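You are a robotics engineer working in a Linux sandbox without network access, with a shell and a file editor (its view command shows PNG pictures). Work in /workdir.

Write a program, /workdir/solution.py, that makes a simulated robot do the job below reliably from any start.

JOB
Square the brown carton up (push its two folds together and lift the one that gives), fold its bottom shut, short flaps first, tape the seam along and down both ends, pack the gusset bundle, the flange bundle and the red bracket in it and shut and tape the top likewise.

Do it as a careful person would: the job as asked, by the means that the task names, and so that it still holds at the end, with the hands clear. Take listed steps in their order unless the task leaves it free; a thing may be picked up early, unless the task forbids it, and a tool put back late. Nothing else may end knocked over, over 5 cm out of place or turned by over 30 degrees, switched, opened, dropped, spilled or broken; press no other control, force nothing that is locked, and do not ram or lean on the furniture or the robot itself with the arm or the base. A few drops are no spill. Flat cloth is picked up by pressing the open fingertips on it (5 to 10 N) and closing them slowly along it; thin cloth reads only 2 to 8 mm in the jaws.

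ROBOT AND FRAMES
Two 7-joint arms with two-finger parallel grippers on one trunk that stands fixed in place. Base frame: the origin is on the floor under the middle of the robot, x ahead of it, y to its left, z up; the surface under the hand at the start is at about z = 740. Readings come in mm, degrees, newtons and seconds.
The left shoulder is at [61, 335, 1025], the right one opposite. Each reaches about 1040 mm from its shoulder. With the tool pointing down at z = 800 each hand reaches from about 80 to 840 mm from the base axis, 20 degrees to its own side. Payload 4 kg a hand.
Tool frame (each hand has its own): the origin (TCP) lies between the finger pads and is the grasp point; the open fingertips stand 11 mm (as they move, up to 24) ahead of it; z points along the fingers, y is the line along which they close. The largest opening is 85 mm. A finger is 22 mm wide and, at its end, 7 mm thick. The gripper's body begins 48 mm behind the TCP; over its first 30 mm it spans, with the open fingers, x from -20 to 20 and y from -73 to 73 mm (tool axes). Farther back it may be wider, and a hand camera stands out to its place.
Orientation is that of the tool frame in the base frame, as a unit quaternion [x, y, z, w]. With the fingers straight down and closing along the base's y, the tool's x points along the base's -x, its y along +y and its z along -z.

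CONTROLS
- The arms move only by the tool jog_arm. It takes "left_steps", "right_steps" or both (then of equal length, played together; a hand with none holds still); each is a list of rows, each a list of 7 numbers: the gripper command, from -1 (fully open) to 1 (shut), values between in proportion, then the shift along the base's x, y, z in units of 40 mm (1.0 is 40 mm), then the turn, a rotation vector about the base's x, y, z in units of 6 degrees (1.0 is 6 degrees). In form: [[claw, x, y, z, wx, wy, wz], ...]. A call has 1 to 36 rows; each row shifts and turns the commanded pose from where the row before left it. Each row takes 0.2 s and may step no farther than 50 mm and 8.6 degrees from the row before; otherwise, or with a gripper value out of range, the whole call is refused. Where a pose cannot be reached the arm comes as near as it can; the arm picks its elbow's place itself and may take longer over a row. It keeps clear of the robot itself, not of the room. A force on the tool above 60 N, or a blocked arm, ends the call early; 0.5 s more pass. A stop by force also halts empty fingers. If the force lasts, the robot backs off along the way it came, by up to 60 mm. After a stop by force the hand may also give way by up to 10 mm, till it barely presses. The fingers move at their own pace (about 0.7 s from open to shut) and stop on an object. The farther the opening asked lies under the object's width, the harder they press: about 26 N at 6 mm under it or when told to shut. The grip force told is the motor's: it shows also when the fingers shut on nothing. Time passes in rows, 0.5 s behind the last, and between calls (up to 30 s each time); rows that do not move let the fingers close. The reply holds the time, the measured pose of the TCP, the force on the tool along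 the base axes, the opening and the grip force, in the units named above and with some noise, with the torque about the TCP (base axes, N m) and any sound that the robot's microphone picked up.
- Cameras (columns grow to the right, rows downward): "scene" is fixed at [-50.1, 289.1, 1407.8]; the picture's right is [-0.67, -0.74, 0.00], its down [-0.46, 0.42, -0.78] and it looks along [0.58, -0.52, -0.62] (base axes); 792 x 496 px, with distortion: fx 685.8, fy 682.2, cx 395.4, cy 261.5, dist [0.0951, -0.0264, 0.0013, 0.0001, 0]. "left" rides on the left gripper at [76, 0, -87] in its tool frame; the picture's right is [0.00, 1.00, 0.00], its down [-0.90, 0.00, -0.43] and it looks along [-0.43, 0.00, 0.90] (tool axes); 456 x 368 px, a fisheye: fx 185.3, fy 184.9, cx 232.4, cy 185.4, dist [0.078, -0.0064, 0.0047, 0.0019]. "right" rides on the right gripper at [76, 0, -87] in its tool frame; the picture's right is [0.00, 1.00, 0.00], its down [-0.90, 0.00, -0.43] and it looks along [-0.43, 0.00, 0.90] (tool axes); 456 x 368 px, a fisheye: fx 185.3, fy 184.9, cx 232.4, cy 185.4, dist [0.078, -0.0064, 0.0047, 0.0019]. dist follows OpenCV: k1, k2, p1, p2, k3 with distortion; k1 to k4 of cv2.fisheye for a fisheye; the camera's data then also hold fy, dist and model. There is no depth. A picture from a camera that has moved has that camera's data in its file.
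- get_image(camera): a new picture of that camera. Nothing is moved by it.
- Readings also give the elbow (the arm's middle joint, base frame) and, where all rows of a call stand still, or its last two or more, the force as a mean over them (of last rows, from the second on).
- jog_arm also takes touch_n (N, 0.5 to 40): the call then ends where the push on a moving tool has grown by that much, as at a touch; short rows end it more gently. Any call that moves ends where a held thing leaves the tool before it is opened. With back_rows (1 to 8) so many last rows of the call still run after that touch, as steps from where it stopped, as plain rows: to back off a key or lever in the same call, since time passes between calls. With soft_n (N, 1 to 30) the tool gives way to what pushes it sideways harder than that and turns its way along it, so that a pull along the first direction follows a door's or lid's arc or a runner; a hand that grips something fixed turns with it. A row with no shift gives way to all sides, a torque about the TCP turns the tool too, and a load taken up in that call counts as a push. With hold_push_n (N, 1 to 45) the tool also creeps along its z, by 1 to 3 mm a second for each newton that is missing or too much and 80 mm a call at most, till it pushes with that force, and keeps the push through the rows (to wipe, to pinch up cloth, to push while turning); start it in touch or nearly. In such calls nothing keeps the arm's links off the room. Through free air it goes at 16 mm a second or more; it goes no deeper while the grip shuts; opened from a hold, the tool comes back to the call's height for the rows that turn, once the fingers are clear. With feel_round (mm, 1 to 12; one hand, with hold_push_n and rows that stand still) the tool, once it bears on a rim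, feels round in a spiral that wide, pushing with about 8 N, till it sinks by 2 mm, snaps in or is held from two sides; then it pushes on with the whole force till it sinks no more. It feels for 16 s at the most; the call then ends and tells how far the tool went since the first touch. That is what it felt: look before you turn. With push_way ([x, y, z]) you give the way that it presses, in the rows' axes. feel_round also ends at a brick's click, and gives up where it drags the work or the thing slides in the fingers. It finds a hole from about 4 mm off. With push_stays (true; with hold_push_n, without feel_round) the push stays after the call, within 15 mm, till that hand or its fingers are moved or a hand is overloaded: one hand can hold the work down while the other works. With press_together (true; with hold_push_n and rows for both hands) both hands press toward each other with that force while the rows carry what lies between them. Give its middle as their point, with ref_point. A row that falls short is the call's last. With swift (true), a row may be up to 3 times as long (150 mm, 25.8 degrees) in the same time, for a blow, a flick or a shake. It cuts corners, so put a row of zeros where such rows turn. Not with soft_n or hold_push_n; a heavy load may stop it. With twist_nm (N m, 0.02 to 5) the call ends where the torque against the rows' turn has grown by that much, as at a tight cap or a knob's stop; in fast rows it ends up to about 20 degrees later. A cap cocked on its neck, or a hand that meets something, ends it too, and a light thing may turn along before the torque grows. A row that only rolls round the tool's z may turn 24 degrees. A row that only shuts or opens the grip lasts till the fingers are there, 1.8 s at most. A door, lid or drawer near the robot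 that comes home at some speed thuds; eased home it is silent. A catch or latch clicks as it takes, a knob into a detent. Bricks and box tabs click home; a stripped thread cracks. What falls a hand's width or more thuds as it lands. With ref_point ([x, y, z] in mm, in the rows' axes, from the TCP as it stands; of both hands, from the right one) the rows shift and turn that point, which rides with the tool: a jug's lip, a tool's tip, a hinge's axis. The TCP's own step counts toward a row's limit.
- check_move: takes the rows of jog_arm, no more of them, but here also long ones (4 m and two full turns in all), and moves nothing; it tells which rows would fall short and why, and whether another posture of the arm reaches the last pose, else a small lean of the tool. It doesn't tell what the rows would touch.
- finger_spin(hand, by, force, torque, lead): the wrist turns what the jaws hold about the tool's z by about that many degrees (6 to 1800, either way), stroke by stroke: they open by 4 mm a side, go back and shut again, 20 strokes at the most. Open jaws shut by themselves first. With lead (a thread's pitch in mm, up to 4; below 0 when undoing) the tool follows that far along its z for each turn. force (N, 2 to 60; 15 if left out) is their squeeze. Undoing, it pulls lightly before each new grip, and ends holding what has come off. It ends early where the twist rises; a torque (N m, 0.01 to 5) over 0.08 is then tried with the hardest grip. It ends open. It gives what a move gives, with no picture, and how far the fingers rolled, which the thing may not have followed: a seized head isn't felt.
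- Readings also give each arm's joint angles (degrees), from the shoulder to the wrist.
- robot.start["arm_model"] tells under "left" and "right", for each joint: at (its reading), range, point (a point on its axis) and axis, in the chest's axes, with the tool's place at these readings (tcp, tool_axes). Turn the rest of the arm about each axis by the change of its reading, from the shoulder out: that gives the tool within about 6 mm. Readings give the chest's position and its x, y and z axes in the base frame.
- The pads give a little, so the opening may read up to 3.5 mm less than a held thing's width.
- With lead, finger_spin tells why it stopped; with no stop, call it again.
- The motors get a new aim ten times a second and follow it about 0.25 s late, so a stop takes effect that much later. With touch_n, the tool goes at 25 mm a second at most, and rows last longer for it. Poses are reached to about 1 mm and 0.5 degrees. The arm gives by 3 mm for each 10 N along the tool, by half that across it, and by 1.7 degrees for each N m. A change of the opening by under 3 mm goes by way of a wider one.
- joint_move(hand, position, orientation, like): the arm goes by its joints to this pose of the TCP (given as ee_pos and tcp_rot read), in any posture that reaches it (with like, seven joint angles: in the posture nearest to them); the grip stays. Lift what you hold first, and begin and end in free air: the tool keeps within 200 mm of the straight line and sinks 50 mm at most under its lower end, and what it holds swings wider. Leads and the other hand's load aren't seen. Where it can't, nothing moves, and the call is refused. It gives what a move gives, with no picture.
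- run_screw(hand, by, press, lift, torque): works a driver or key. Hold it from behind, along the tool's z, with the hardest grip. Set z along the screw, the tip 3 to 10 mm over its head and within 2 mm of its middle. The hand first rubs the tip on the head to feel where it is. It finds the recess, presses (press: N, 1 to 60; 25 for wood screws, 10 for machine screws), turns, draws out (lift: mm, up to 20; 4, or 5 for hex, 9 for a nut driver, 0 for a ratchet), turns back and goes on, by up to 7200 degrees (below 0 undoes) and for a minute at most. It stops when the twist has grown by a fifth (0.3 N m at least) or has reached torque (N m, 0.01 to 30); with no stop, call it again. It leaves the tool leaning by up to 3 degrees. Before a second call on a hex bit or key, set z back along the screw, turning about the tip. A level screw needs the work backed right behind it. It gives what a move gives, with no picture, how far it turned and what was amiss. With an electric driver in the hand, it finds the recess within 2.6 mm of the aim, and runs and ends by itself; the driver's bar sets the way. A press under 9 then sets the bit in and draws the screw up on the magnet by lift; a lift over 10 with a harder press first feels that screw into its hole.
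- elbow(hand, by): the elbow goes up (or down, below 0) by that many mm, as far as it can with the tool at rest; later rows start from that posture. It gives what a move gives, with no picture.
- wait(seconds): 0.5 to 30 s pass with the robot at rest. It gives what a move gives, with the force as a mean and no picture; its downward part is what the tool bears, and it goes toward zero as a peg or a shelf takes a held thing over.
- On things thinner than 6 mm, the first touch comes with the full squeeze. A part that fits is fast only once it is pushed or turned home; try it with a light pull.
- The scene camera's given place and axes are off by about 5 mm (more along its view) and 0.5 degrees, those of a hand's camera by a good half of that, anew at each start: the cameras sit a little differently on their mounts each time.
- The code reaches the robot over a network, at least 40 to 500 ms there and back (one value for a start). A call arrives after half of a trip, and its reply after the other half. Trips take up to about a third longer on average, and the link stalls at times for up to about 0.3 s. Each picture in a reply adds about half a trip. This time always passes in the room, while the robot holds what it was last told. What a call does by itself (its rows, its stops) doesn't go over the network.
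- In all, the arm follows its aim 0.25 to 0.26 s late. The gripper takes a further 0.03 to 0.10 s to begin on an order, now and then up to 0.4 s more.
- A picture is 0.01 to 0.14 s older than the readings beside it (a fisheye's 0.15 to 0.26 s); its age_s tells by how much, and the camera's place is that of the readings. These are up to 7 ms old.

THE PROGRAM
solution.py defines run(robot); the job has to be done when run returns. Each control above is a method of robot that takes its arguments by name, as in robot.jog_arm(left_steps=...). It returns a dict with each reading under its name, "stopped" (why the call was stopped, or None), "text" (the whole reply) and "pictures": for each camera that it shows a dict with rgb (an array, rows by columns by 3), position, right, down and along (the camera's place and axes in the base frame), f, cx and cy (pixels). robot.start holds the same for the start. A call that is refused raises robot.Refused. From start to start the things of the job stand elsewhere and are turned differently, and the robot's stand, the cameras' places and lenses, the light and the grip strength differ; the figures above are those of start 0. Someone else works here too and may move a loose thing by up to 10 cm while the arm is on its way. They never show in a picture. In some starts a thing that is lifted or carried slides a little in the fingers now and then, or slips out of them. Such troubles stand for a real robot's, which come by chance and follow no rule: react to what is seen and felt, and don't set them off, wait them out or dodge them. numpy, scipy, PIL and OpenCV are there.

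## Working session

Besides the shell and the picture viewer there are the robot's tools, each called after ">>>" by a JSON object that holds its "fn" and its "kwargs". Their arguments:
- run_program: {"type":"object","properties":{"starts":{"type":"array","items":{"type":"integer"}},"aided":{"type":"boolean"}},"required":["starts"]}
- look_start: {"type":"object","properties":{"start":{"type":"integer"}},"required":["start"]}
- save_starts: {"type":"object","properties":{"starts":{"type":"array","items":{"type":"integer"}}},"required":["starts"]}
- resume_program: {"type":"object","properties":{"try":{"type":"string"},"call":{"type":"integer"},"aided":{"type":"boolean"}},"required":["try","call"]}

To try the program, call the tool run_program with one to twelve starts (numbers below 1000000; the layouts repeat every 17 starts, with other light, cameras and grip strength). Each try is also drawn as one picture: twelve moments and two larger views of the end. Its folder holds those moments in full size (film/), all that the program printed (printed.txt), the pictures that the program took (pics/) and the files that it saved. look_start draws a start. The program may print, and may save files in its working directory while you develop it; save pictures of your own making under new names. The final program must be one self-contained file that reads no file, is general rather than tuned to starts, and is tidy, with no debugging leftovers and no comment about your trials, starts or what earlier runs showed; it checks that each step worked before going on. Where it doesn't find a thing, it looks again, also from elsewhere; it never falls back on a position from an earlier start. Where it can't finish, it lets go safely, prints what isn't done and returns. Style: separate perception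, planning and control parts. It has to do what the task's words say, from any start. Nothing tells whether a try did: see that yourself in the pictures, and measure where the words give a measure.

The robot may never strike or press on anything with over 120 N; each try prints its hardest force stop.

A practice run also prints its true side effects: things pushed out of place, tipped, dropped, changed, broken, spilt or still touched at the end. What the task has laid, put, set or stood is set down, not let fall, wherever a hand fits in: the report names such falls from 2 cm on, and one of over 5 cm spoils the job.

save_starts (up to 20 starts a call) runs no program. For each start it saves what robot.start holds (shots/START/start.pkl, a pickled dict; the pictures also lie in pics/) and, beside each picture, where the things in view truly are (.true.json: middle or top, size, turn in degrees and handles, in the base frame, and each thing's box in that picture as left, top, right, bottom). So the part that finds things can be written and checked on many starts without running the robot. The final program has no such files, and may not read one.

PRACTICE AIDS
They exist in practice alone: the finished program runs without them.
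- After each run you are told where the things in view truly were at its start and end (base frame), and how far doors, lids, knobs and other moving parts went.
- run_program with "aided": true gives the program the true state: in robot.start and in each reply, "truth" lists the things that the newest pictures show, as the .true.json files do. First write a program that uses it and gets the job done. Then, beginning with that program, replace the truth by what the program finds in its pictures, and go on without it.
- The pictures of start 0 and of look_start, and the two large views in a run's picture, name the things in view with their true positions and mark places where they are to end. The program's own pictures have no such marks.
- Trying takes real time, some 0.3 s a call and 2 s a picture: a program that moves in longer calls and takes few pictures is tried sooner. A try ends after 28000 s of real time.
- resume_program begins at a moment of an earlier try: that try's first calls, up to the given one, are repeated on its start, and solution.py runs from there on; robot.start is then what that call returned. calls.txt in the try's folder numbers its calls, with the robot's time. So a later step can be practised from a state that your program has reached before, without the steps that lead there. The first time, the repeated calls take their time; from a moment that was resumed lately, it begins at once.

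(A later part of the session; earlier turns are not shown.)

```bash
cd /workdir; ls runs | tail -30 | tr '\n' ' '; echo; sed -E 's/ q\[[^]]*\]//g' runs/054_start14/log.txt | cut -c1-190 | awk '/=== step 4/{f=1} f' | head -130
```

```text
026_start10 027_start10 028_start10 029_start10 030_start10 031_start10 032_start10 033_start14 034_start14 035_start10 036_start10 037_start10 038_start10 039_start10 040_start10 041_start10 042_start10 043_start10 044_start10 045_start10 046_start10 047_start10 048_start10 049_start10 050_start10 051_start10 052_start10 053_start1 054_start1 054_start14 
=== step 4 tape the bottom from call 69
[70] reach_carton<slide_to 222s | l [448 -44 1075] F[0.1 -0.5 0.4] g55/0 | r [452 -346 1074] F[-0.5 0.8 -0.3] g55/0 
[71] reach_carton<slide_to 224s | l [447 -43 999] F[0.5 0.5 -0.3] g55/0 | r [452 -348 1000] F[-0.9 -0.4 -0.7] g55/0 
   carton (Place(origin=array([ 450., -196.,  864.]), yaw=np.float64(-90.51155586658705)), Shape(lying=False, shear=88.2, short=97.19999999999999, long=53.5))
[74] reach_carton<slide_to 225s | l [446 -45 998] F[-0.4 0.6 -0.4] g55/0 | r [453 -349 999] F[1.1 -0.4 0.2] g55/0 
[75] descend<slide_to 230s | l [445 -53 903] F[0.1 -0.2 0.1] g55/0 | r [452 -343 903] F[-0.2 0.3 0. ] g55/0 
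[76] slide_to<tape 232s | l [447 -72 902] F[0. 2.5 0.1] g56/0 | r [452 -325 904] F[0.2 -3. -0.8] g55/0 
PRINT Trying to tape the bottom: the carton is not between the hands.
[77] back_off 234s | l [446 -71 1074] F[0.2 2. -0.8] g55/0 | r [450 -324 1074] F[0.8 -2.6 -0.7] g55/0 
=== step 4 tape the bottom from call 77
[78] reach_carton<slide_to joint_move 237s | l [448 -45 1075] F[-0.3 0.7 0.2] g55/0 !! heard: thud
[79] reach_carton<slide_to 238s | l [448 -44 1074] F[0.4 0.9 0.6] g55/0 | r [452 -351 1075] F[0.8 -0.1 -0.8] g55/0 
[80] reach_carton<slide_to 240s | l [448 -43 998] F[-0.2 0.4 -0.3] g55/0 | r [451 -351 998] F[-0.1 -1.3 0.1] g55/0 
   carton (Place(origin=array([ 477.5, -231.5,  864. ]), yaw=np.float64(-52.97676878752662)), Shape(lying=False, shear=87.4, short=96.4, long=52.9))
[83] search<find_carton 241s | l [447 -43 1075] F[0.5 -0.4 -0.8] g55/0 | r [451 -350 1072] F[-0.3 -0.3 0.1] g55/0 
[84] search<find_carton 244s | l [401 147 1075] F[-0.1 -0.6 -0.1] g85/0 | r [407 -214 1075] F[0.5 0.1 -0.3] g85/0 
[85] search<find_carton 246s | l [401 147 1075] F[-0.4 0.7 0.8] g85/0 | r [407 -213 1075] F[0.8 0.2 0.8] g85/0 
   carton (Place(origin=array([ 476.5, -228.7,  864. ]), yaw=np.float64(-53.0)), Shape(lying=False, shear=87.4, short=96.4, long=52.9))
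REFUSED joint_move it found no way there; nothing moved
[87] reach_carton<slide_to 254s | l [383 -111 1075] F[0.3 0.1 -0.3] g55/0 | r [570 -350 1074] F[0.5 -0.3 -0.5] g55/0 
[88] reach_carton<slide_to 255s | l [383 -109 998] F[0.1 0.4 -0.2] g55/0 | r [572 -347 999] F[0.5 -0.4 0.3] g55/0 
   carton (Place(origin=array([ 477.5, -231.5,  864. ]), yaw=np.float64(-52.97676878752662)), Shape(lying=False, shear=87.4, short=96.4, long=52.9))
[91] reach_carton<slide_to 257s | l [384 -112 998] F[0.2 -0.4 0.6] g55/0 | r [572 -351 998] F[-0.8 -0.5 0.6] g55/0 
[92] descend<slide_to 262s | l [388 -118 903] F[0.8 0.7 0.8] g55/0 | r [567 -344 904] F[-0.1 -0.8 0.2] g55/0 
[93] slide_to<tape 264s | l [398 -132 903] F[-1.3 2.7 1.5] g56/0 | r [555 -330 904] F[1.2 -2.3 0.5] g55/0 
PRINT Trying to tape the bottom: the carton is not between the hands.
[94] back_off 265s | l [399 -135 1073] F[-4.7 5.7 -1.1] g55/0 | r [557 -332 1074] F[4.3 -6. -0.3] g55/0 
=== step 4 tape the bottom from call 94
[95] reach_carton<slide_to joint_move 278s | l [384 -112 1075] F[-0.2 -0.2 0.8] g55/0 !! heard: thud
[96] reach_carton<slide_to 279s | l [384 -113 1075] F[0. -0.2 -0.2] g55/0 | r [572 -349 1076] F[-0.2 0.7 0.9] g55/0 
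[97] reach_carton<slide_to 280s | l [387 -109 999] F[0.6 0. -0.3] g55/0 | r [570 -350 1000] F[-0.2 0.9 0.5] g55/0 
[98] reach_carton<slide_to 282s | l [383 -115 998] F[-1.4 0.3 0.1] g55/0 | r [570 -350 1000] F[-0.5 -0.2 0.7] g55/0 
   carton (Place(origin=array([ 383.5, -268.5,  864. ]), yaw=np.float64(-14.222469614465524)), Shape(lying=False, shear=87.4, short=96.5, long=52.9))
[101] search<find_carton 283s | l [381 -116 1074] F[-0.7 0.7 0.4] g55/0 | r [571 -351 1077] F[-0.1 0.3 -0.7] g55/0 
[102] search<find_carton joint_move 286s | r [434 -242 1075] F[0.1 -0.5 -0.2] g55/0 
[103] search<find_carton 290s | l [397 140 1074] F[0.3 -0.2 0.8] g85/0 | r [434 -242 1075] F[1. 1.2 -0.4] g85/0 
[104] search<find_carton 292s | l [397 140 1074] F[0. -0.4 0.1] g85/0 | r [434 -242 1075] F[0.4 0. 0.2] g85/0 
[105] search<find_carton 293s | l [400 145 1076] F[0. 0.5 0.4] g85/0 | r [434 -242 1075] F[0.5 -0.2 -0.1] g85/0 
   carton (Place(origin=array([ 383.5, -268.5,  864. ]), yaw=np.float64(-14.222469614465524)), Shape(lying=False, shear=87.4, short=96.5, long=52.9))
[107] reach_carton<slide_to 299s | l [225 -184 1075] F[-0.8 0.4 0.5] g55/0 | r [531 -302 1075] F[-0.3 0.4 0.2] g55/0 
[108] reach_carton<slide_to 301s | l [238 -235 999] F[0.1 0.2 -0.3] g55/0 | r [533 -303 998] F[0.1 0.5 -0.6] g55/0 
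   carton (Place(origin=array([ 383.5, -268.5,  864. ]), yaw=np.float64(-14.222469614465524)), Shape(lying=False, shear=87.4, short=96.5, long=52.9))
[111] reach_carton<slide_to 302s | l [238 -235 999] F[0.1 -0.1 0. ] g55/0 | r [533 -303 998] F[0.1 0. -0.4] g55/0 
[112] descend<slide_to 308s | l [245 -236 904] F[0.5 0. -0.5] g55/0 | r [522 -299 905] F[-1. 0.5 -0.4] g55/0 
[113] slide_to<tape 310s | l [260 -240 903] F[-5.3 1.9 0.8] g56/1 | r [507 -296 905] F[6.2 -1.6 0. ] g55/0 
[114] slide_to<tape 317s | l [519 -144 903] F[2.4 2. 0.5] g56/0 | r [308 -284 904] F[-2.9 -1.4 -0.7] g55/0 
[115] slide_to<tape 318s | l [519 -144 903] F[2.5 1.3 0.5] g56/0 | r [309 -284 904] F[-1.6 -0.9 -0.1] g55/0 
[116] slide_to<tape 320s | l [532 -135 903] F[0.1 -0.4 -0.4] g56/0 | r [293 -293 904] F[0.1 0.2 -0.1] g55/0 
[117] slide_to<tape 322s | l [532 -135 903] F[-0.7 0.7 -0.7] g56/0 | r [293 -293 904] F[-1. 0.8 0.3] g55/0 
[118] slide_to<tape 323s | l [539 -131 1001] F[-0.4 0. -0.1] g56/0 | r [286 -298 998] F[0.8 -0.1 -0.5] g55/0 
[119] search<take_gun 324s | l [508 -104 1076] F[-0.4 0.4 -0.6] g56/0 | r [284 -297 1078] F[-0.1 0.5 0.2] g55/0 
[120] search<take_gun joint_move 331s | r [430 -529 1075] F[-0.5 -0.5 -0.3] g55/0 
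[121] search<take_gun 333s | l [402 144 1076] F[-0.2 -0.1 -0.5] g85/0 | r [430 -529 1075] F[0. 0.8 0.5] g85/0 
[122] search<take_gun 335s | l [402 144 1075] F[-0.8 -0.1 -0.4] g85/0 | r [430 -529 1075] F[0.1 0.9 -0.6] g85/0 
   gun ([481.0, -478.0, 769.0], -6.0, 0)
[124] take_gun<tape joint_move 339s | r [394 -487 1075] F[0.4 0.3 0.6] g85/0 
[125] take_gun<tape 340s | r [394 -487 1075] F[0.1 -0.2 -0.1] g45/0 
[126] take_gun<tape 342s | r [396 -488 875] F[0. 0.4 -0.3] g45/0 
   gun ([481.0, -478.0, 769.0], -6.0, 0)
[128] take_gun<tape 344s | r [414 -490 827] F[-0.5 0.4 -0.4] g45/0 
[129] take_gun<tape 345s | r [410 -488 830] F[-0.3 0.4 -0.1] g45/0 
[130] descend<take_gun 349s | r [430 -490 774] F[0.7 1.1 -0.1] g45/0 
[131] take_gun<tape 351s | r [430 -490 775] F[0.4 -0.8 1.8] g22/4 
[132] take_gun<tape 354s | r [491 -495 892] F[-0.3 0. -2.5] g22/5 
[133] take_gun<tape 356s | r [491 -495 892] F[0.1 -0.1 -3.9] g22/20 
[134] take_gun<tape 358s | r [489 -497 1014] F[0.1 0.5 -4.1] g22/20 
   hold 55.5 [-60.  -17.   12.2]
[136] lay_tape<tape joint_move 370s | l [372 -152 1074] F[-0.9 0. 0.2] g85/0 
[137] lay_tape<tape 370s | l [372 -152 1074] F[0.1 -0.3 -1. ] g85/0 
[138] lay_tape<tape 372s | l [372 -152 1074] F[0.3 0.2 -0.1] g85/0 
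   carton (Place(origin=array([ 413.9, -212.6,  864. ]), yaw=-147.0), Shape(lying=False, shear=89.2, short=96.5, long=52.9))
[140] lay_tape<tape 375s | l [284 -111 1075] F[0. -0.8 -0.9] g85/0 
[141] lay_tape<tape 376s | l [286 -112 1010] F[0. 0.6 0.6] g85/0 
[142] lay_tape<tape 378s | l [283 -110 1005] F[-0.7 0.3 -0.2] g85/0 
[143] lay_tape<tape 381s | r [417 -437 1157] F[0.1 -0.1 -4.1] g22/20 
[144] lay_tape<tape 386s | r [560 -127 1057] F[0.1 0.2 -3.9] g22/21 
   hold 56.0 [-60.6 -15.6  11.9]
[146] lay_tape<tape 387s | r [560 -127 1057] F[-0.1 0.1 -4.4] g22/20 
[147] lay_tape<tape 388s | r [565 -128 1054] F[0.6 0.6 -4.2] g22/20 
[148] lay_tape<tape 390s | l [366 -237 1007] F[-0.1 -0.5 -0.1] g85/0 
[149] hold_shut<lay_tape 393s | l [366 -238 932] F[-0.7 -0.7 9.2] g86/0 
[150] hold_shut<lay_tape 394s | l [366 -238 928] F[0.3 -0.4 16. ] g86/1 
[151] lay_tape<tape wait 396s | l [366 -238 928] F[0. 0. 15.8] g86/1 | r [564 -128 1054] F[0.5 -0.1 -5.1] g22/21 
[152] press<lay_tape 399s | r [543 -142 1055] F[2. 1.2 -3.9] g22/21 
[153] press<lay_tape 401s | r [541 -144 1055] F[2.8 1.4 -4.9] g22/21 
[154] press<lay_tape 402s | r [539 -145 1056] F[3.4 2.3 -5.6] g22/20 
[155] press<lay_tape 404s | r [537 -146 1056] F[4.6 2.3 -4.2] g23/21 
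[156] press<lay_tape 407s | r [536 -148 1084] F[4.7 3.2 -4.9] g23/20 !! heard: rip
[157] press<lay_tape 409s | r [536 -148 1112] F[5.1 3.4 -3.8] g23/20 !! heard: rip
[158] press<lay_tape 411s | r [534 -150 1124] F[2.6 1.6 -2.7] g22/21 !! heard: rip
[159] press<lay_tape 413s | r [533 -150 1124] F[4.1 2. -1.5] g22/21 
[160] press<lay_tape 414s | r [530 -150 1127] F[3.5 2. -0.6] g22/21 
[161] press<lay_tape 416s | r [523 -154 1128] F[-0.2 1. 2.5] g22/20 
[162] press<lay_tape 419s | r [500 -170 1128] F[0.8 -0.4 4.5] g22/20 !! heard: rip
[163] press<lay_tape 421s | r [470 -190 1128] F[-0.1 0. 2.9] g22/21 !! heard: rip
[164] leave_top<lay_tape 424s | l [292 -127 992] F[0. -0.6 -0.2] g85/0 !! heard: snap
[165] press<lay_tape 428s | r [423 -220 1127] F[-0.5 -0.9 -1.9] g23/21 
[166] press<lay_tape 430s | r [424 -221 1126] F[0.1 0. -0.6] g23/20 
[167] press<lay_tape 431s | r [424 -221 1126] F[0.7 0.1 -0.8] g23/20 
[168] press<lay_tape 433s | r [424 -221 1126] F[1. 0.2 -1.9] g23/21 
[169] press<lay_tape 435s | r [424 -221 1125] F[0.5 0.1 -2.3] g23/20 
[170] press<lay_tape 437s | r [423 -222 1125] F[1.4 -0.4 -0.4] g23/20 
[171] press<lay_tape 438s | r [423 -222 1125] F[0.7 -0.1 -0.9] g23/20 
[172] press<lay_tape 440s | r [422 -221 1124] F[0. -0.6 -1. ] g23/20 
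[173] press<lay_tape 442s | r [422 -222 1124] F[-0.3 -0.5 -0.2] g23/20 
[174] put_gun_back<tape 444s | r [442 -306 1096] F[0.5 0.2 -0.5] g0/15 !! stopped in row 6 (right hand): the held thing left the tool; the commanded pose is now the measured one
[175] put_gun_back<tape 446s | r [484 -493 1037] F[0.5 0.5 0.1] g0/15 !! heard: thud
[176] put_gun_back<tape 448s | r [481 -493 914] F[0.1 -0.1 -0.8] g0/15 
[177] put_gun_back<tape 450s | r [482 -495 896] F[-0.2 0.4 0.4] g0/15 
[178] put_gun_back<tape 452s | r [482 -495 896] F[0.7 0.4 -0.2] g20/0 
[179] put_gun_back<tape 456s | r [421 -488 788] F[-0.2 0.6 -0.5] g20/0 
[180] put_gun_back<tape 458s | r [421 -488 788] F[-0.6 -0.2 0.8] g45/0 
[181] put_gun_back<tape 460s | r [397 -485 854] F[0.5 0.4 0.2] g45/0 
PRINT Trying to tape the bottom: the roller does not bear on the carton.
[182] back_off 462s | l [291 -127 1076] F[0.2 -0.7 -0.4] g85/0 | r [397 -486 1073] F[0.3 -0.6 -0.2] g45/0 
PRINT Not done: tape the bottom, turn it over, pack the gusset bundle, pack the flange bundle, pack the red bracket, fold the short top flaps, fold the long top flaps, tape the top.
```

```bash
cd /workdir; ls runs/054_start14 runs/054_start14/film runs/054_start14/ds | tr '\n' ' '; echo; cat runs/054_start14/printed.txt | tail -30; cat mont.py crop.py; ls v | tail -20 | tr '\n' ' '
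```

```text
runs/054_start14: calls.txt ds film film.png log.txt pics printed.txt solution.py st  runs/054_start14/ds: 10.pkl 10.png 100.pkl 100.png 106.pkl 106.png 109.pkl 109.png 11.pkl 11.png 110.pkl 110.png 123.pkl 123.png 127.pkl 127.png 135.pkl 135.png 139.pkl 139.png 145.pkl 145.png 22.pkl 22.png 27.pkl 27.png 28.pkl 28.png 42.pkl 42.png 45.pkl 45.png 46.pkl 46.png 5.pkl 5.png 56.pkl 56.png 59.pkl 59.png 60.pkl 60.png 69.pkl 69.png 72.pkl 72.png 73.pkl 73.png 81.pkl 81.png 82.pkl 82.png 86.pkl 86.png 89.pkl 89.png 90.pkl 90.png 99.pkl 99.png  runs/054_start14/film: 00_0s.png 01_24s.png 02_56s.png 03_75s.png 04_100s.png 05_122s.png 06_176s.png 07_222s.png 08_278s.png 09_331s.png 10_411s.png 11_462s.png 
Trying to tape the bottom: the carton is not between the hands.
Trying to tape the bottom: the carton is not between the hands.
Trying to tape the bottom: the roller does not bear on the carton.
Not done: tape the bottom, turn it over, pack the gusset bundle, pack the flange bundle, pack the red bracket, fold the short top flaps, fold the long top flaps, tape the top.
import sys
from PIL import Image, ImageDraw
import os
def mont(files,out,cols=3,scale=1.0):
    ims=[Image.open(f).convert('RGB') for f in files]
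    ims=[im.resize((int(im.width*scale),int(im.height*scale)),Image.LANCZOS) for im in ims]
    w=max(i.width for i in ims); h=max(i.height for i in ims)
    rows=(len(ims)+cols-1)//cols
    W=Image.new('RGB',(w*min(cols,len(ims)),h*rows))
    for i,(im,f) in enumerate(zip(ims,files)):
        ImageDraw.Draw(im).text((3,3),os.path.basename(f),fill=(255,255,0))
        W.paste(im,((i%cols)*w,(i//cols)*h))
    W.save(out)
if __name__=='__main__':
    mont(sys.argv[3:],'/workdir/v/m.png',int(sys.argv[1]),float(sys.argv[2]))
import sys,glob
from PIL import Image
d=sorted(glob.glob('/workdir/runs/*'))[-1]
cam=sys.argv[1]; box=tuple(map(int,sys.argv[2:6])); sc=float(sys.argv[6]); cols=int(sys.argv[7]) if len(sys.argv)>7 else 3
fs=sorted(glob.glob(f'{d}/pics/*_{cam}.png'))
if len(sys.argv)>8: fs=eval('fs['+sys.argv[8]+']')
ims=[Image.open(f).crop(box) for f in fs]; ims=[i.resize((int(i.width*sc),int(i.height*sc)),Image.LANCZOS) for i in ims]
w,h=ims[0].size; W=Image.new('RGB',(w*min(cols,len(ims)),h*((len(ims)+cols-1)//cols)))
for k,i in enumerate(ims): W.paste(i,(k%cols*w,k//cols*h))
W.save('/workdir/v/m.png'); print([f.split('/')[-1] for f in fs])
l.png m.png m0.png m1.png m2.png simik.py t1.py t2.py t3.py 
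```

```bash
cd /workdir; for r in 048 049 050 051 052; do echo "## $r"; sed -E 's/ q\[[^]]*\]//g' runs/${r}_start10/log.txt | cut -c1-150 | head -3;  wc -l runs/${r}_start10/log.txt; grep -c snap runs/${r}_start10/log.txt; done; grep -l snap runs/*/log.txt | tr '\n' ' '
```

```text
## 048
[189] run 413s | l [440 -23 1049] F[-0.6 0.8 -0.2] g86/0 
[190] run joint_move 417s | l [445 14 1050] F[0. -0.2 0.6] g86/0 
[191] run 418s | r [440 -298 1050] F[0.4 0.4 -0.6] g85/0 
42 runs/048_start10/log.txt
0
## 049
no state
[224] run 485s | r [432 -431 1052] F[0.2 -1. 0.3] g85/0 
[225] run 488s | l [661 102 861] F[-0.6 0.2 -0.5] g72/0 
84 runs/049_start10/log.txt
0
## 050
[241] run 514s | l [425 -176 1046] F[-0.2 0.6 -0.8] g60/0 
[242] run 518s | l [568 131 1048] F[-0.6 -0.5 0. ] g72/0 
[243] run 520s | l [566 132 859] F[0.3 0.4 1. ] g72/0 
60 runs/050_start10/log.txt
0
## 051
[285] run 596s | l [446 -83 819] F[-1. -1.2 1. ] g0/25 | r [442 -236 818] F[1. 2. 2.2] g0/25 
[286] pic left
     {'rightp ': 142.9, 'left p ': 141.0, 'left t ': 90.0, 'back p ': 0.1, 'frontp ': -1.5} [([521.0, -160.0, 790.0], -91.0, 90)]
36 runs/051_start10/log.txt
0
## 052
no state
[291] run 682s | l [446 -101 980] F[0.2 -0.7 -0.8] g85/0 | r [442 -218 980] F[-0.5 0. -0.2] g85/0 
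[292] run 683s | l [444 -101 1050] F[0.1 -0.5 -1.1] g85/0 | r [442 -218 1048] F[-0.7 0.2 -0.5] g85/0 
29 runs/052_start10/log.txt
0
runs/029_start10/log.txt runs/039_start10/log.txt runs/040_start10/log.txt runs/042_start10/log.txt runs/054_start14/log.txt 
```

```bash
cd /workdir; sed -E 's/ q\[[^]]*\]//g' runs/042_start10/log.txt | cut -c1-170 | head -90; python3 mont.py 2 1.3 runs/054_start14/ds/135.png runs/054_start14/ds/145.png runs/054_start14/ds/139.png runs/054_start14/ds/123.png
```

```text
beta 47.4 grip at [-56.2 -17.2   2.6]
      SOUND ['heard: rip'] {'heard': 'rip'}
[155] (122, -4, 20) t=340.7 | r p=[ 163.7 -374.1  962.2] e=[-4.  -3.3 -1. ] er=2.4 F=[-4.8 -2.  -3.1] M=[-0.37, 0.61, 0.0] op=22.5 gf=34.2  
      roller [124.8   1.5  -7.9] F [ 5.1 -0.8  1.2] L [ 0.7 -0.9 17. ] [128.3  88.2]
[156] (122, -6, 35) t=343.7 | r p=[ 190.6 -355.6 1002.4] e=[-3.8 -1.5 -0.6] er=2.5 F=[-2.8 -2.1 -4.9] M=[-0.56, 0.74, -0.02] op=22.5 gf=34.2  
      roller [125.7   0.3  -8.4] F [ 3.5  0.3 -0.6] L [ 1.2 -1.  16.4] [128.9  91.7]
beta 47.1 grip at [-55.8 -17.1   2.4]
[157] (120.78989209930218, -6, 40) t=345.7 | r p=[ 202.9 -348.8 1014. ] e=[-3.4 -2.1 -0.9] er=2.8 F=[-2.7 -1.6 -5.1] M=[-0.49, 0.75, 0.03] op=22.5 gf=33.8  
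      roller [125.9   0.3  -8.8] F [ 3.1 -0.1 -0.8] L [ 0.8 -0.3 17. ] [127.8  92.8]
beta 47.2 grip at [-56.  -16.5   2.7]
[158] (119.29997264521856, -6, 43) t=347.3 | r p=[ 210.  -344.1 1020.3] e=[-4.5 -2.6 -1.2] er=2.9 F=[-4.2 -2.8 -4.9] M=[-0.57, 0.93, -0.02] op=22.5 gf=34.0  
      roller [126.2  -0.2  -8.9] F [ 5.   0.1 -0.6] L [ 1.1 -0.9 16.7] [127.   93.2]
beta 47.5 grip at [-55.8 -17.    2.2]
[159] (119.33643340018654, -6, 46) t=349.0 | r p=[ 217.3 -339.4 1026.6] e=[-4.4 -2.3 -1. ] er=2.8 F=[-3.7 -2.5 -4.6] M=[-0.59, 0.88, -0.04] op=22.5 gf=34.0  
      roller [125.8  -0.1  -8. ] F [ 4.5  0.2 -0.3] L [ 0.5 -0.5 16.2] [126.   93.6]
beta 47.2 grip at [-55.7 -17.1   2.7]
      SOUND ['heard: snap'] {'heard': 'snap'}
[160] (118.90649429327597, -6, 49) t=350.6 | r p=[ 225.2 -334.7 1033.2] e=[-4.3 -2.5 -0.1] er=3.1 F=[-5.7 -3.8 -2.9] M=[-0.66, 1.07, -0.01] op=22.5 gf=34.2  
      roller [126.6  -0.2  -7.2] F [6.8 0.2 1.4] L [ 0.5 -0.3 15.6] [124.6  94.1]
beta 46.7 grip at [-56.4 -16.8   2.1]
[161] (145.3845481750182, -6, 49) t=352.8 | r p=[ 205.3 -347.  1032.9] e=[-1.7 -0.8 -0.4] er=1.6 F=[-0.3  0.1 -4.5] M=[-0.2, 0.21, 0.02] op=22.5 gf=34.2  
      roller [145.6  -0.1  -5.1] F [ 0.2 -0.2 -0.2] L [ 1.5 -0.7 16.7] [124.9  95.5]
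[163] (160.3845481750182, 0, 30) t=355.5 | r p=[ 148.5 -381.5  995. ] e=[-3.4 -0.9 -1. ] er=1.9 F=[-0.1 -0.5 -4.3] M=[-0.2, 0.25, 0.0] op=22.5 gf=34.0  
      roller [161.4  -0.2  -1.7] F [0.3 0.4 0. ] L [ 1.  -1.1 15.9] [126.6  93.9]
[165] (160.3845481750182, -30, 20) t=357.7 | r p=[ 131.8 -391.5  936.2] e=[-3.3 -0.4 -1. ] er=1.7 F=[-0.6  0.6 -5.2] M=[-0.19, 0.29, -0.02] op=22.5 gf=34.4  
      roller [159.7  -1.5 -31.7] F [ 0.2 -0.8 -0.9] L [ 1.  -1.4 17. ] [125.4  86.8]
beta 47.3 grip at [-55.9 -16.6   2.2]
```

View /workdir/v/m.png

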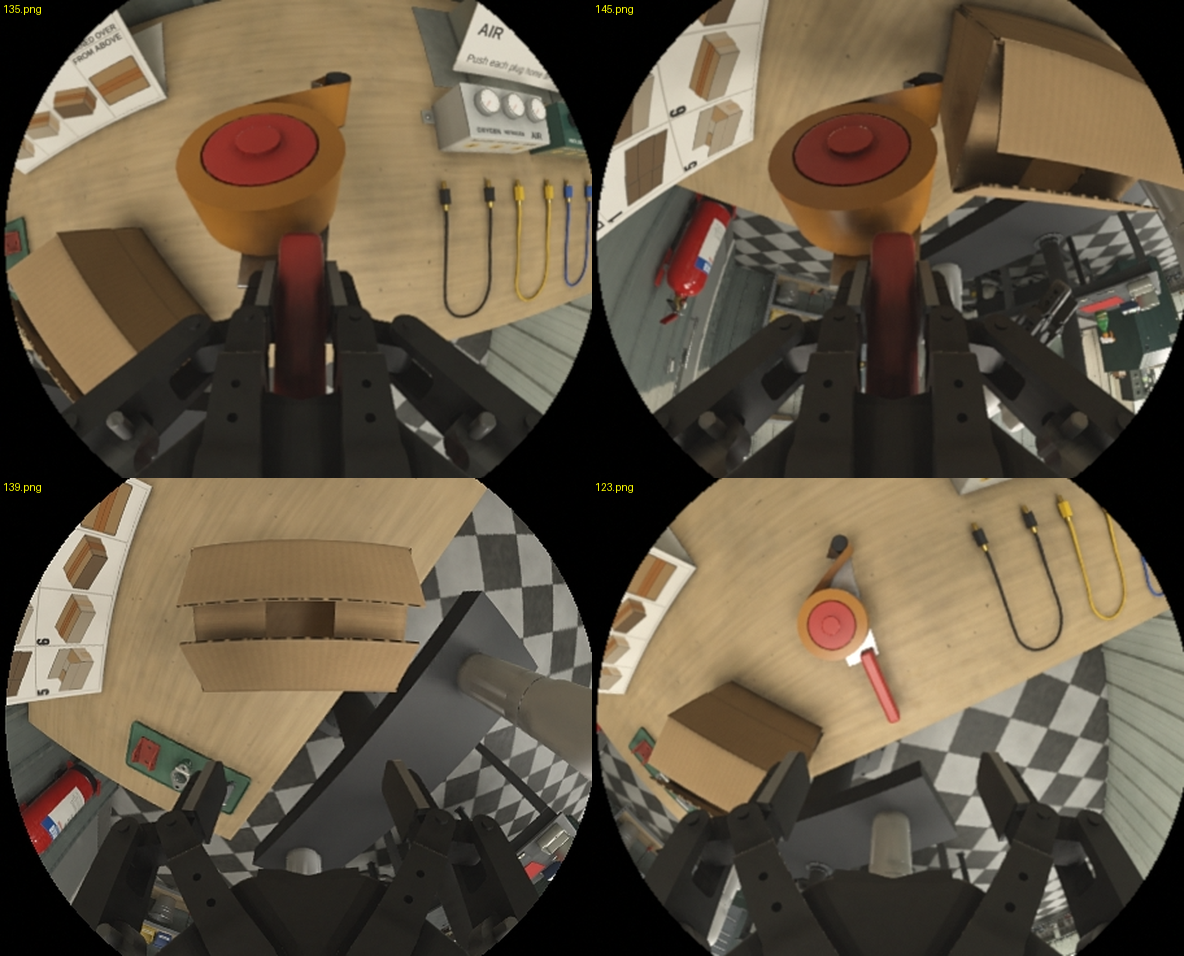

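```bash
cd /workdir; python3 mont.py 2 0.9 runs/054_start14/film/10_411s.png runs/054_start14/film/11_462s.png; sed -E 's/ q\[[^]]*\]//g' runs/039_start10/log.txt | cut -c1-150 | head -70
```

```text
beta 47.5 grip at [-55.7 -18.4   2.6]
[147]  t=325.6 | l p=[ 413.  -208.8  928.2] e=[-1.  -2.6 12.3] er=0.6 F=[-1.  -0.5 17.3] M=[-0.01, 0.24, 0.02] op=85.6 gf=0.4  
[148] (105, 57, 30) t=327.8 | r p=[ 190.7 -355.8 1049.6] e=[-2.4 -1.   2.2] er=0.7 F=[0.9 0.6 4.8] M=[0.67, -1.02, -0.01] op=22.1 gf=34.6  
      roller [106.2   0.1  60.8] F [-1.1 -0.   9.1] L [ 1.6 -1.1 16.3] [126.7 101.6]
[149] (113, 55, 28) t=329.6 | r p=[ 178.3 -363.5 1041. ] e=[-4.3 -2.1  1.1] er=0.5 F=[-2.3 -1.2  3.5] M=[0.4, -0.48, 0.06] op=22.1 gf=34.1  
      roller [118.7  -0.3  54.9] F [ 2.6 -0.2  7.8] L [ 1.  -0.3 16.9] [126.6 100.9]
[150] (117, 50, 26) t=331.4 | r p=[ 172.  -368.  1028.5] e=[-3.7 -2.3 -0.8] er=1.9 F=[-0.8  0.1 -3.6] M=[-0.24, 0.36, -0.02] op=22.1 gf=34.2  
      roller [125.3  -0.1  43.8] F [ 0.6 -0.5  0.7] L [ 1.7 -0.  16.5] [126.7  98.9]
      SOUND ['heard: rip'] {'heard': 'rip'}
[151] (118, 42, 25) t=333.0 | r p=[ 169.1 -369.5 1019.6] e=[-4.1 -2.3  1.2] er=1.3 F=[-1.6 -2.2 -1.2] M=[-0.03, 0.11, -0.06] op=22.1 gf=33.9  
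      roller [125.3  -0.2  39.4] F [2.5 1.  3.1] L [ 0.9 -1.6 16.6] [127.2  97.5]
[152] (118, 20, 25) t=335.1 | r p=[ 169.8 -369.2  995.5] e=[-3.4 -2.  -0.9] er=1.4 F=[ 1.   0.6 -4.4] M=[-0.18, 0.27, 0.04] op=22.1 gf=33.9  
      roller [124.7  -0.4  15. ] F [-1.2  0.  -0.1] L [-1.3 -0.1 16.4] [128.3  93. ]
[153] (118, -5, 25) t=337.3 | r p=[ 170.1 -369.4  971.2] e=[-3.1 -2.2 -0.2] er=1.4 F=[-0.3  0.1 -4.5] M=[-0.23, 0.26, 0.02] op=22.1 gf=34.3  
      roller [124.6  -0.   -9.3] F [ 0.2 -0.2 -0.2] L [-1.7 -0.6 16.7] [129.   88.7]
[155] (118, -5, 35) t=339.8 | r p=[ 189.2 -357.2  997.8] e=[-2.7 -1.6 -0.6] er=1.4 F=[-1.   0.1 -4.9] M=[-0.18, 0.24, -0.01] op=22.1 gf=34.4  
      roller [124.6  -0.4  -9.1] F [ 0.8 -0.6 -0.6] L [-1.1 -0.5 17.4] [129.1  91.2]
[158] (118, -5, 42) t=342.4 | r p=[ 203.1 -348.3 1014.3] e=[-4.1 -2.3 -0.5] er=1.4 F=[ 0.3 -0.2 -4.2] M=[-0.19, 0.27, -0.04] op=22.1 gf=34.2  
      roller [126.4   0.3  -8.4] F [-0.1  0.3  0.1] L [-0.8 -0.9 16.8] [127.8  92.7]
[161] (118, -5, 47) t=344.5 | r p=[ 215.8 -340.6 1025.1] e=[-3.3 -2.1 -0. ] er=1.5 F=[ 0.4  0.5 -4.6] M=[-0.14, 0.19, 0.0] op=22.1 gf=33.7  
      roller [126.2   0.6  -7.8] F [-0.6 -0.2 -0.3] L [-0.8 -1.3 16.8] [126.2  93.5]
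[164] (118, -5, 52) t=346.6 | r p=[ 229.  -333.2 1033.4] e=[-2.7 -2.5 -0.8] er=1.5 F=[ 0.2  0.  -4.1] M=[-0.16, 0.23, -0.02] op=22.1 gf=34.2  
      roller [126.2   0.4  -8.2] F [-0.2  0.1  0.2] L [-1.4 -1.1 16.8] [124.2  93.9]
      SOUND ['heard: snap'] {'heard': 'snap'}
[167] (118, -5, 57) t=348.7 | r p=[ 240.8 -325.2 1041.8] e=[-4.2 -2.8 -0.1] er=1.8 F=[-2.7 -1.9 -1.3] M=[-0.28, 0.38, -0.03] op=22.1 gf=34.1  
      roller [128.9  -0.1  -7.5] F [3.3 0.2 3. ] L [-2.2 -0.7 16. ] [121.8  94.2]
[170] (118, -5, 62) t=350.8 | r p=[ 253.  -317.8 1050. ] e=[-5.8 -4.   1.8] er=2.9 F=[-7.8 -4.1  3.4] M=[-0.57, 0.81, 0.02] op=22.1 gf=34.1  
      roller [134.6  -0.1  -6.2] F [ 8.8 -0.7  7.7] L [-2.3 -0.6 17. ] [118.4  94.6]
```

View /workdir/v/m.png

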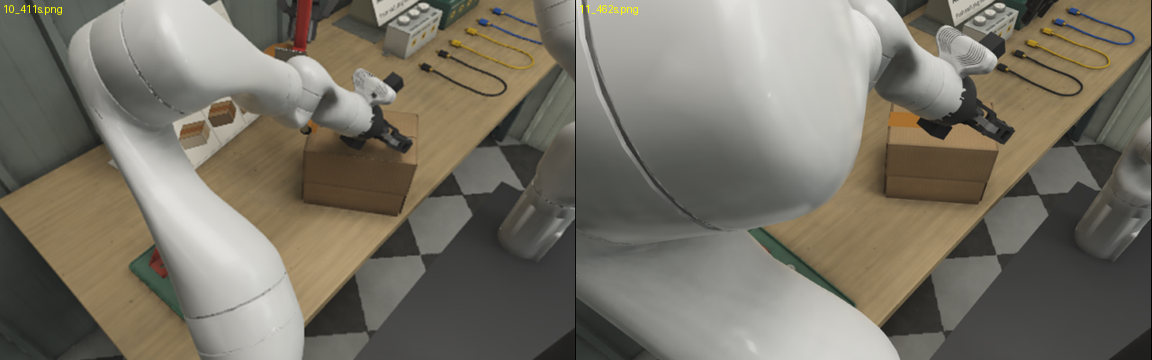

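```bash
cd /workdir; grep -l "push_way" runs/*/solution.py | tr '\n' ' '; echo; grep -l "hold_push_n" runs/*/solution.py | tr '\n' ' '; echo; grep -l "press_together" runs/*/solution.py | tr '\n' ' '; echo; grep -l "push_stays" runs/*/solution.py | tr '\n' ' '; echo;  grep -h "push_way\|hold_push" runs/*/calls.txt | cut -c1-250 | head -12; head -5 runs/054_start14/calls.txt | cut -c1-250; cat dev.py | head -60
```

```text
runs/037_start10/solution.py 
runs/037_start10/solution.py 


1 1.2 s jog_arm
2 12.3 s joint_move
3 16.9 s jog_arm
4 18.3 s jog_arm
5 18.3 s get_image
import numpy as np, json, os, sys
from scipy.spatial.transform import Rotation as Rot
np.set_printoptions(precision=1,suppress=True,linewidth=200)
X,Y,Z=np.eye(3)
LOG=None
def log(*a):
    global LOG
    if LOG is None: LOG=open('log.txt','a')
    print(*a,file=LOG,flush=True)
def unit(v):
    v=np.asarray(v,float); return v/np.linalg.norm(v)
def frame(z,x):
    z=unit(z); x=np.asarray(x,float); x=unit(x-z*(x@z)); return np.column_stack([x,np.cross(z,x),z])
def rot(axis,deg): return Rot.from_rotvec(unit(axis)*np.radians(deg)).as_matrix()
def heading(deg): return np.array([np.cos(np.radians(deg)),np.sin(np.radians(deg)),0])
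def opening(mm): return float(np.clip(1-2*mm/85,-1,1))
class Ctl:
    def __init__(s,robot):
        s.r=robot; s.last=robot.start; s.n=0; s.mem={}; s.strict=True
        s.grip={h:(1.0 if s.last[h+'_gripper_force']>5 else opening(s.last[h+'_opening'])) for h in ('left','right')}
        s.cmd={h:s.pose(h) for h in ('left','right')}; s.T={}; s.note(s.last)
    def note(s,r):
        if 'heard' in r.get('text',''): log('      SOUND',[l for l in r['text'].split('\n') if 'heard' in l],{k:v for k,v in r.items() if 'heard' in k or 'sound' in k})
        for t in r.get('truth',[]): s.T[t['name'].replace('brown carton ','')]=t
    def pose(s,h):
        return np.array(s.last[h+'_ee_pos']),Rot.from_quat(s.last[h+'_tcp_rot']).as_matrix()
    def force(s,h): return np.array(s.last[h+'_force'])
    def rows(s,paths,speed,turn):
        hs=list(paths); out={h:[] for h in hs}; cur={h:(*s.cmd[h],s.grip[h]) for h in hs}
        for k in range(len(paths[hs[0]])):
            seg={}; n=1
            for h in hs:
                w=paths[h][k]; p0,R0,g0=cur[h]
                p=p0 if w[0] is None else np.asarray(w[0],float); R=R0 if len(w)<2 or w[1] is None else w[1]; g=w[2] if len(w)>2 else g0
                d=p-p0; rv=np.degrees(Rot.from_matrix(R@R0.T).as_rotvec()); seg[h]=(d,rv,g); cur[h]=(p,R,g)
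                n=int(max(n,np.ceil(np.linalg.norm(d)/(speed*.2)-1e-6),np.ceil(np.linalg.norm(rv)/(turn*.2)-1e-6)))
            for h in hs:
                d,rv,g=seg[h]; out[h]+=[[float(v) for v in (g,*(d/n/40),*(rv/n/6))]]*n
        return out,cur
    def go(s,left=None,right=None,speed=200,turn=40,tag='',hold=0,**kw):
        paths={h:(p if isinstance(p,list) else [p]) for h,p in (('left',left),('right',right)) if p is not None}
        out,cur=s.rows(paths,speed,turn)
        for h in out: out[h]+= [[cur[h][2],0,0,0,0,0,0]]*hold
        n=len(next(iter(out.values())))
        for i in range(0,n,36):
            s.last=s.r.jog_arm(**{h+'_steps':out[h][i:i+36] for h in out},**kw); s.n+=1; s.note(s.last)
            if s.last['stopped']: break
        for h in out:
            s.grip[h]=cur[h][2]; s.cmd[h]=cur[h][:2]
        msg=f"[{s.n}] {tag} t={s.last['t']}"
        for h in out:
            p,R=s.pose(h); e=p-cur[h][0]; er=np.degrees(Rot.from_matrix(R@cur[h][1].T).magnitude())
            msg+=f" | {h[0]} p={p} e={e} er={er:.1f} F={s.force(h)} M={s.last[h+'_torque']} op={s.last[h+'_opening']} gf={s.last[h+'_gripper_force']}"
            if s.last['stopped'] or 'hold_push_n' in kw or 'soft_n' in kw or np.linalg.norm(e)>35 or er>8: s.cmd[h]=(p,R); msg+=' RESYNC'
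        head=' / '.join(l for l in s.last['text'].split('\n') if l and not l.startswith(('t: ','left_','right_','chest','truth','left joints','right joints','heard')))[:300]; extra=[]
        log(msg, s.last['stopped'] or '', head, *extra); s.save()
        if s.strict and ('short' in head or (s.last['stopped'] and 'touch_n' not in kw and 'left the tool' not in str(s.last['stopped']))): raise RuntimeError('stopped')
        return s.last
    def to(s,**kw):
        '''free-air move, corrected from the measured pose'''
```

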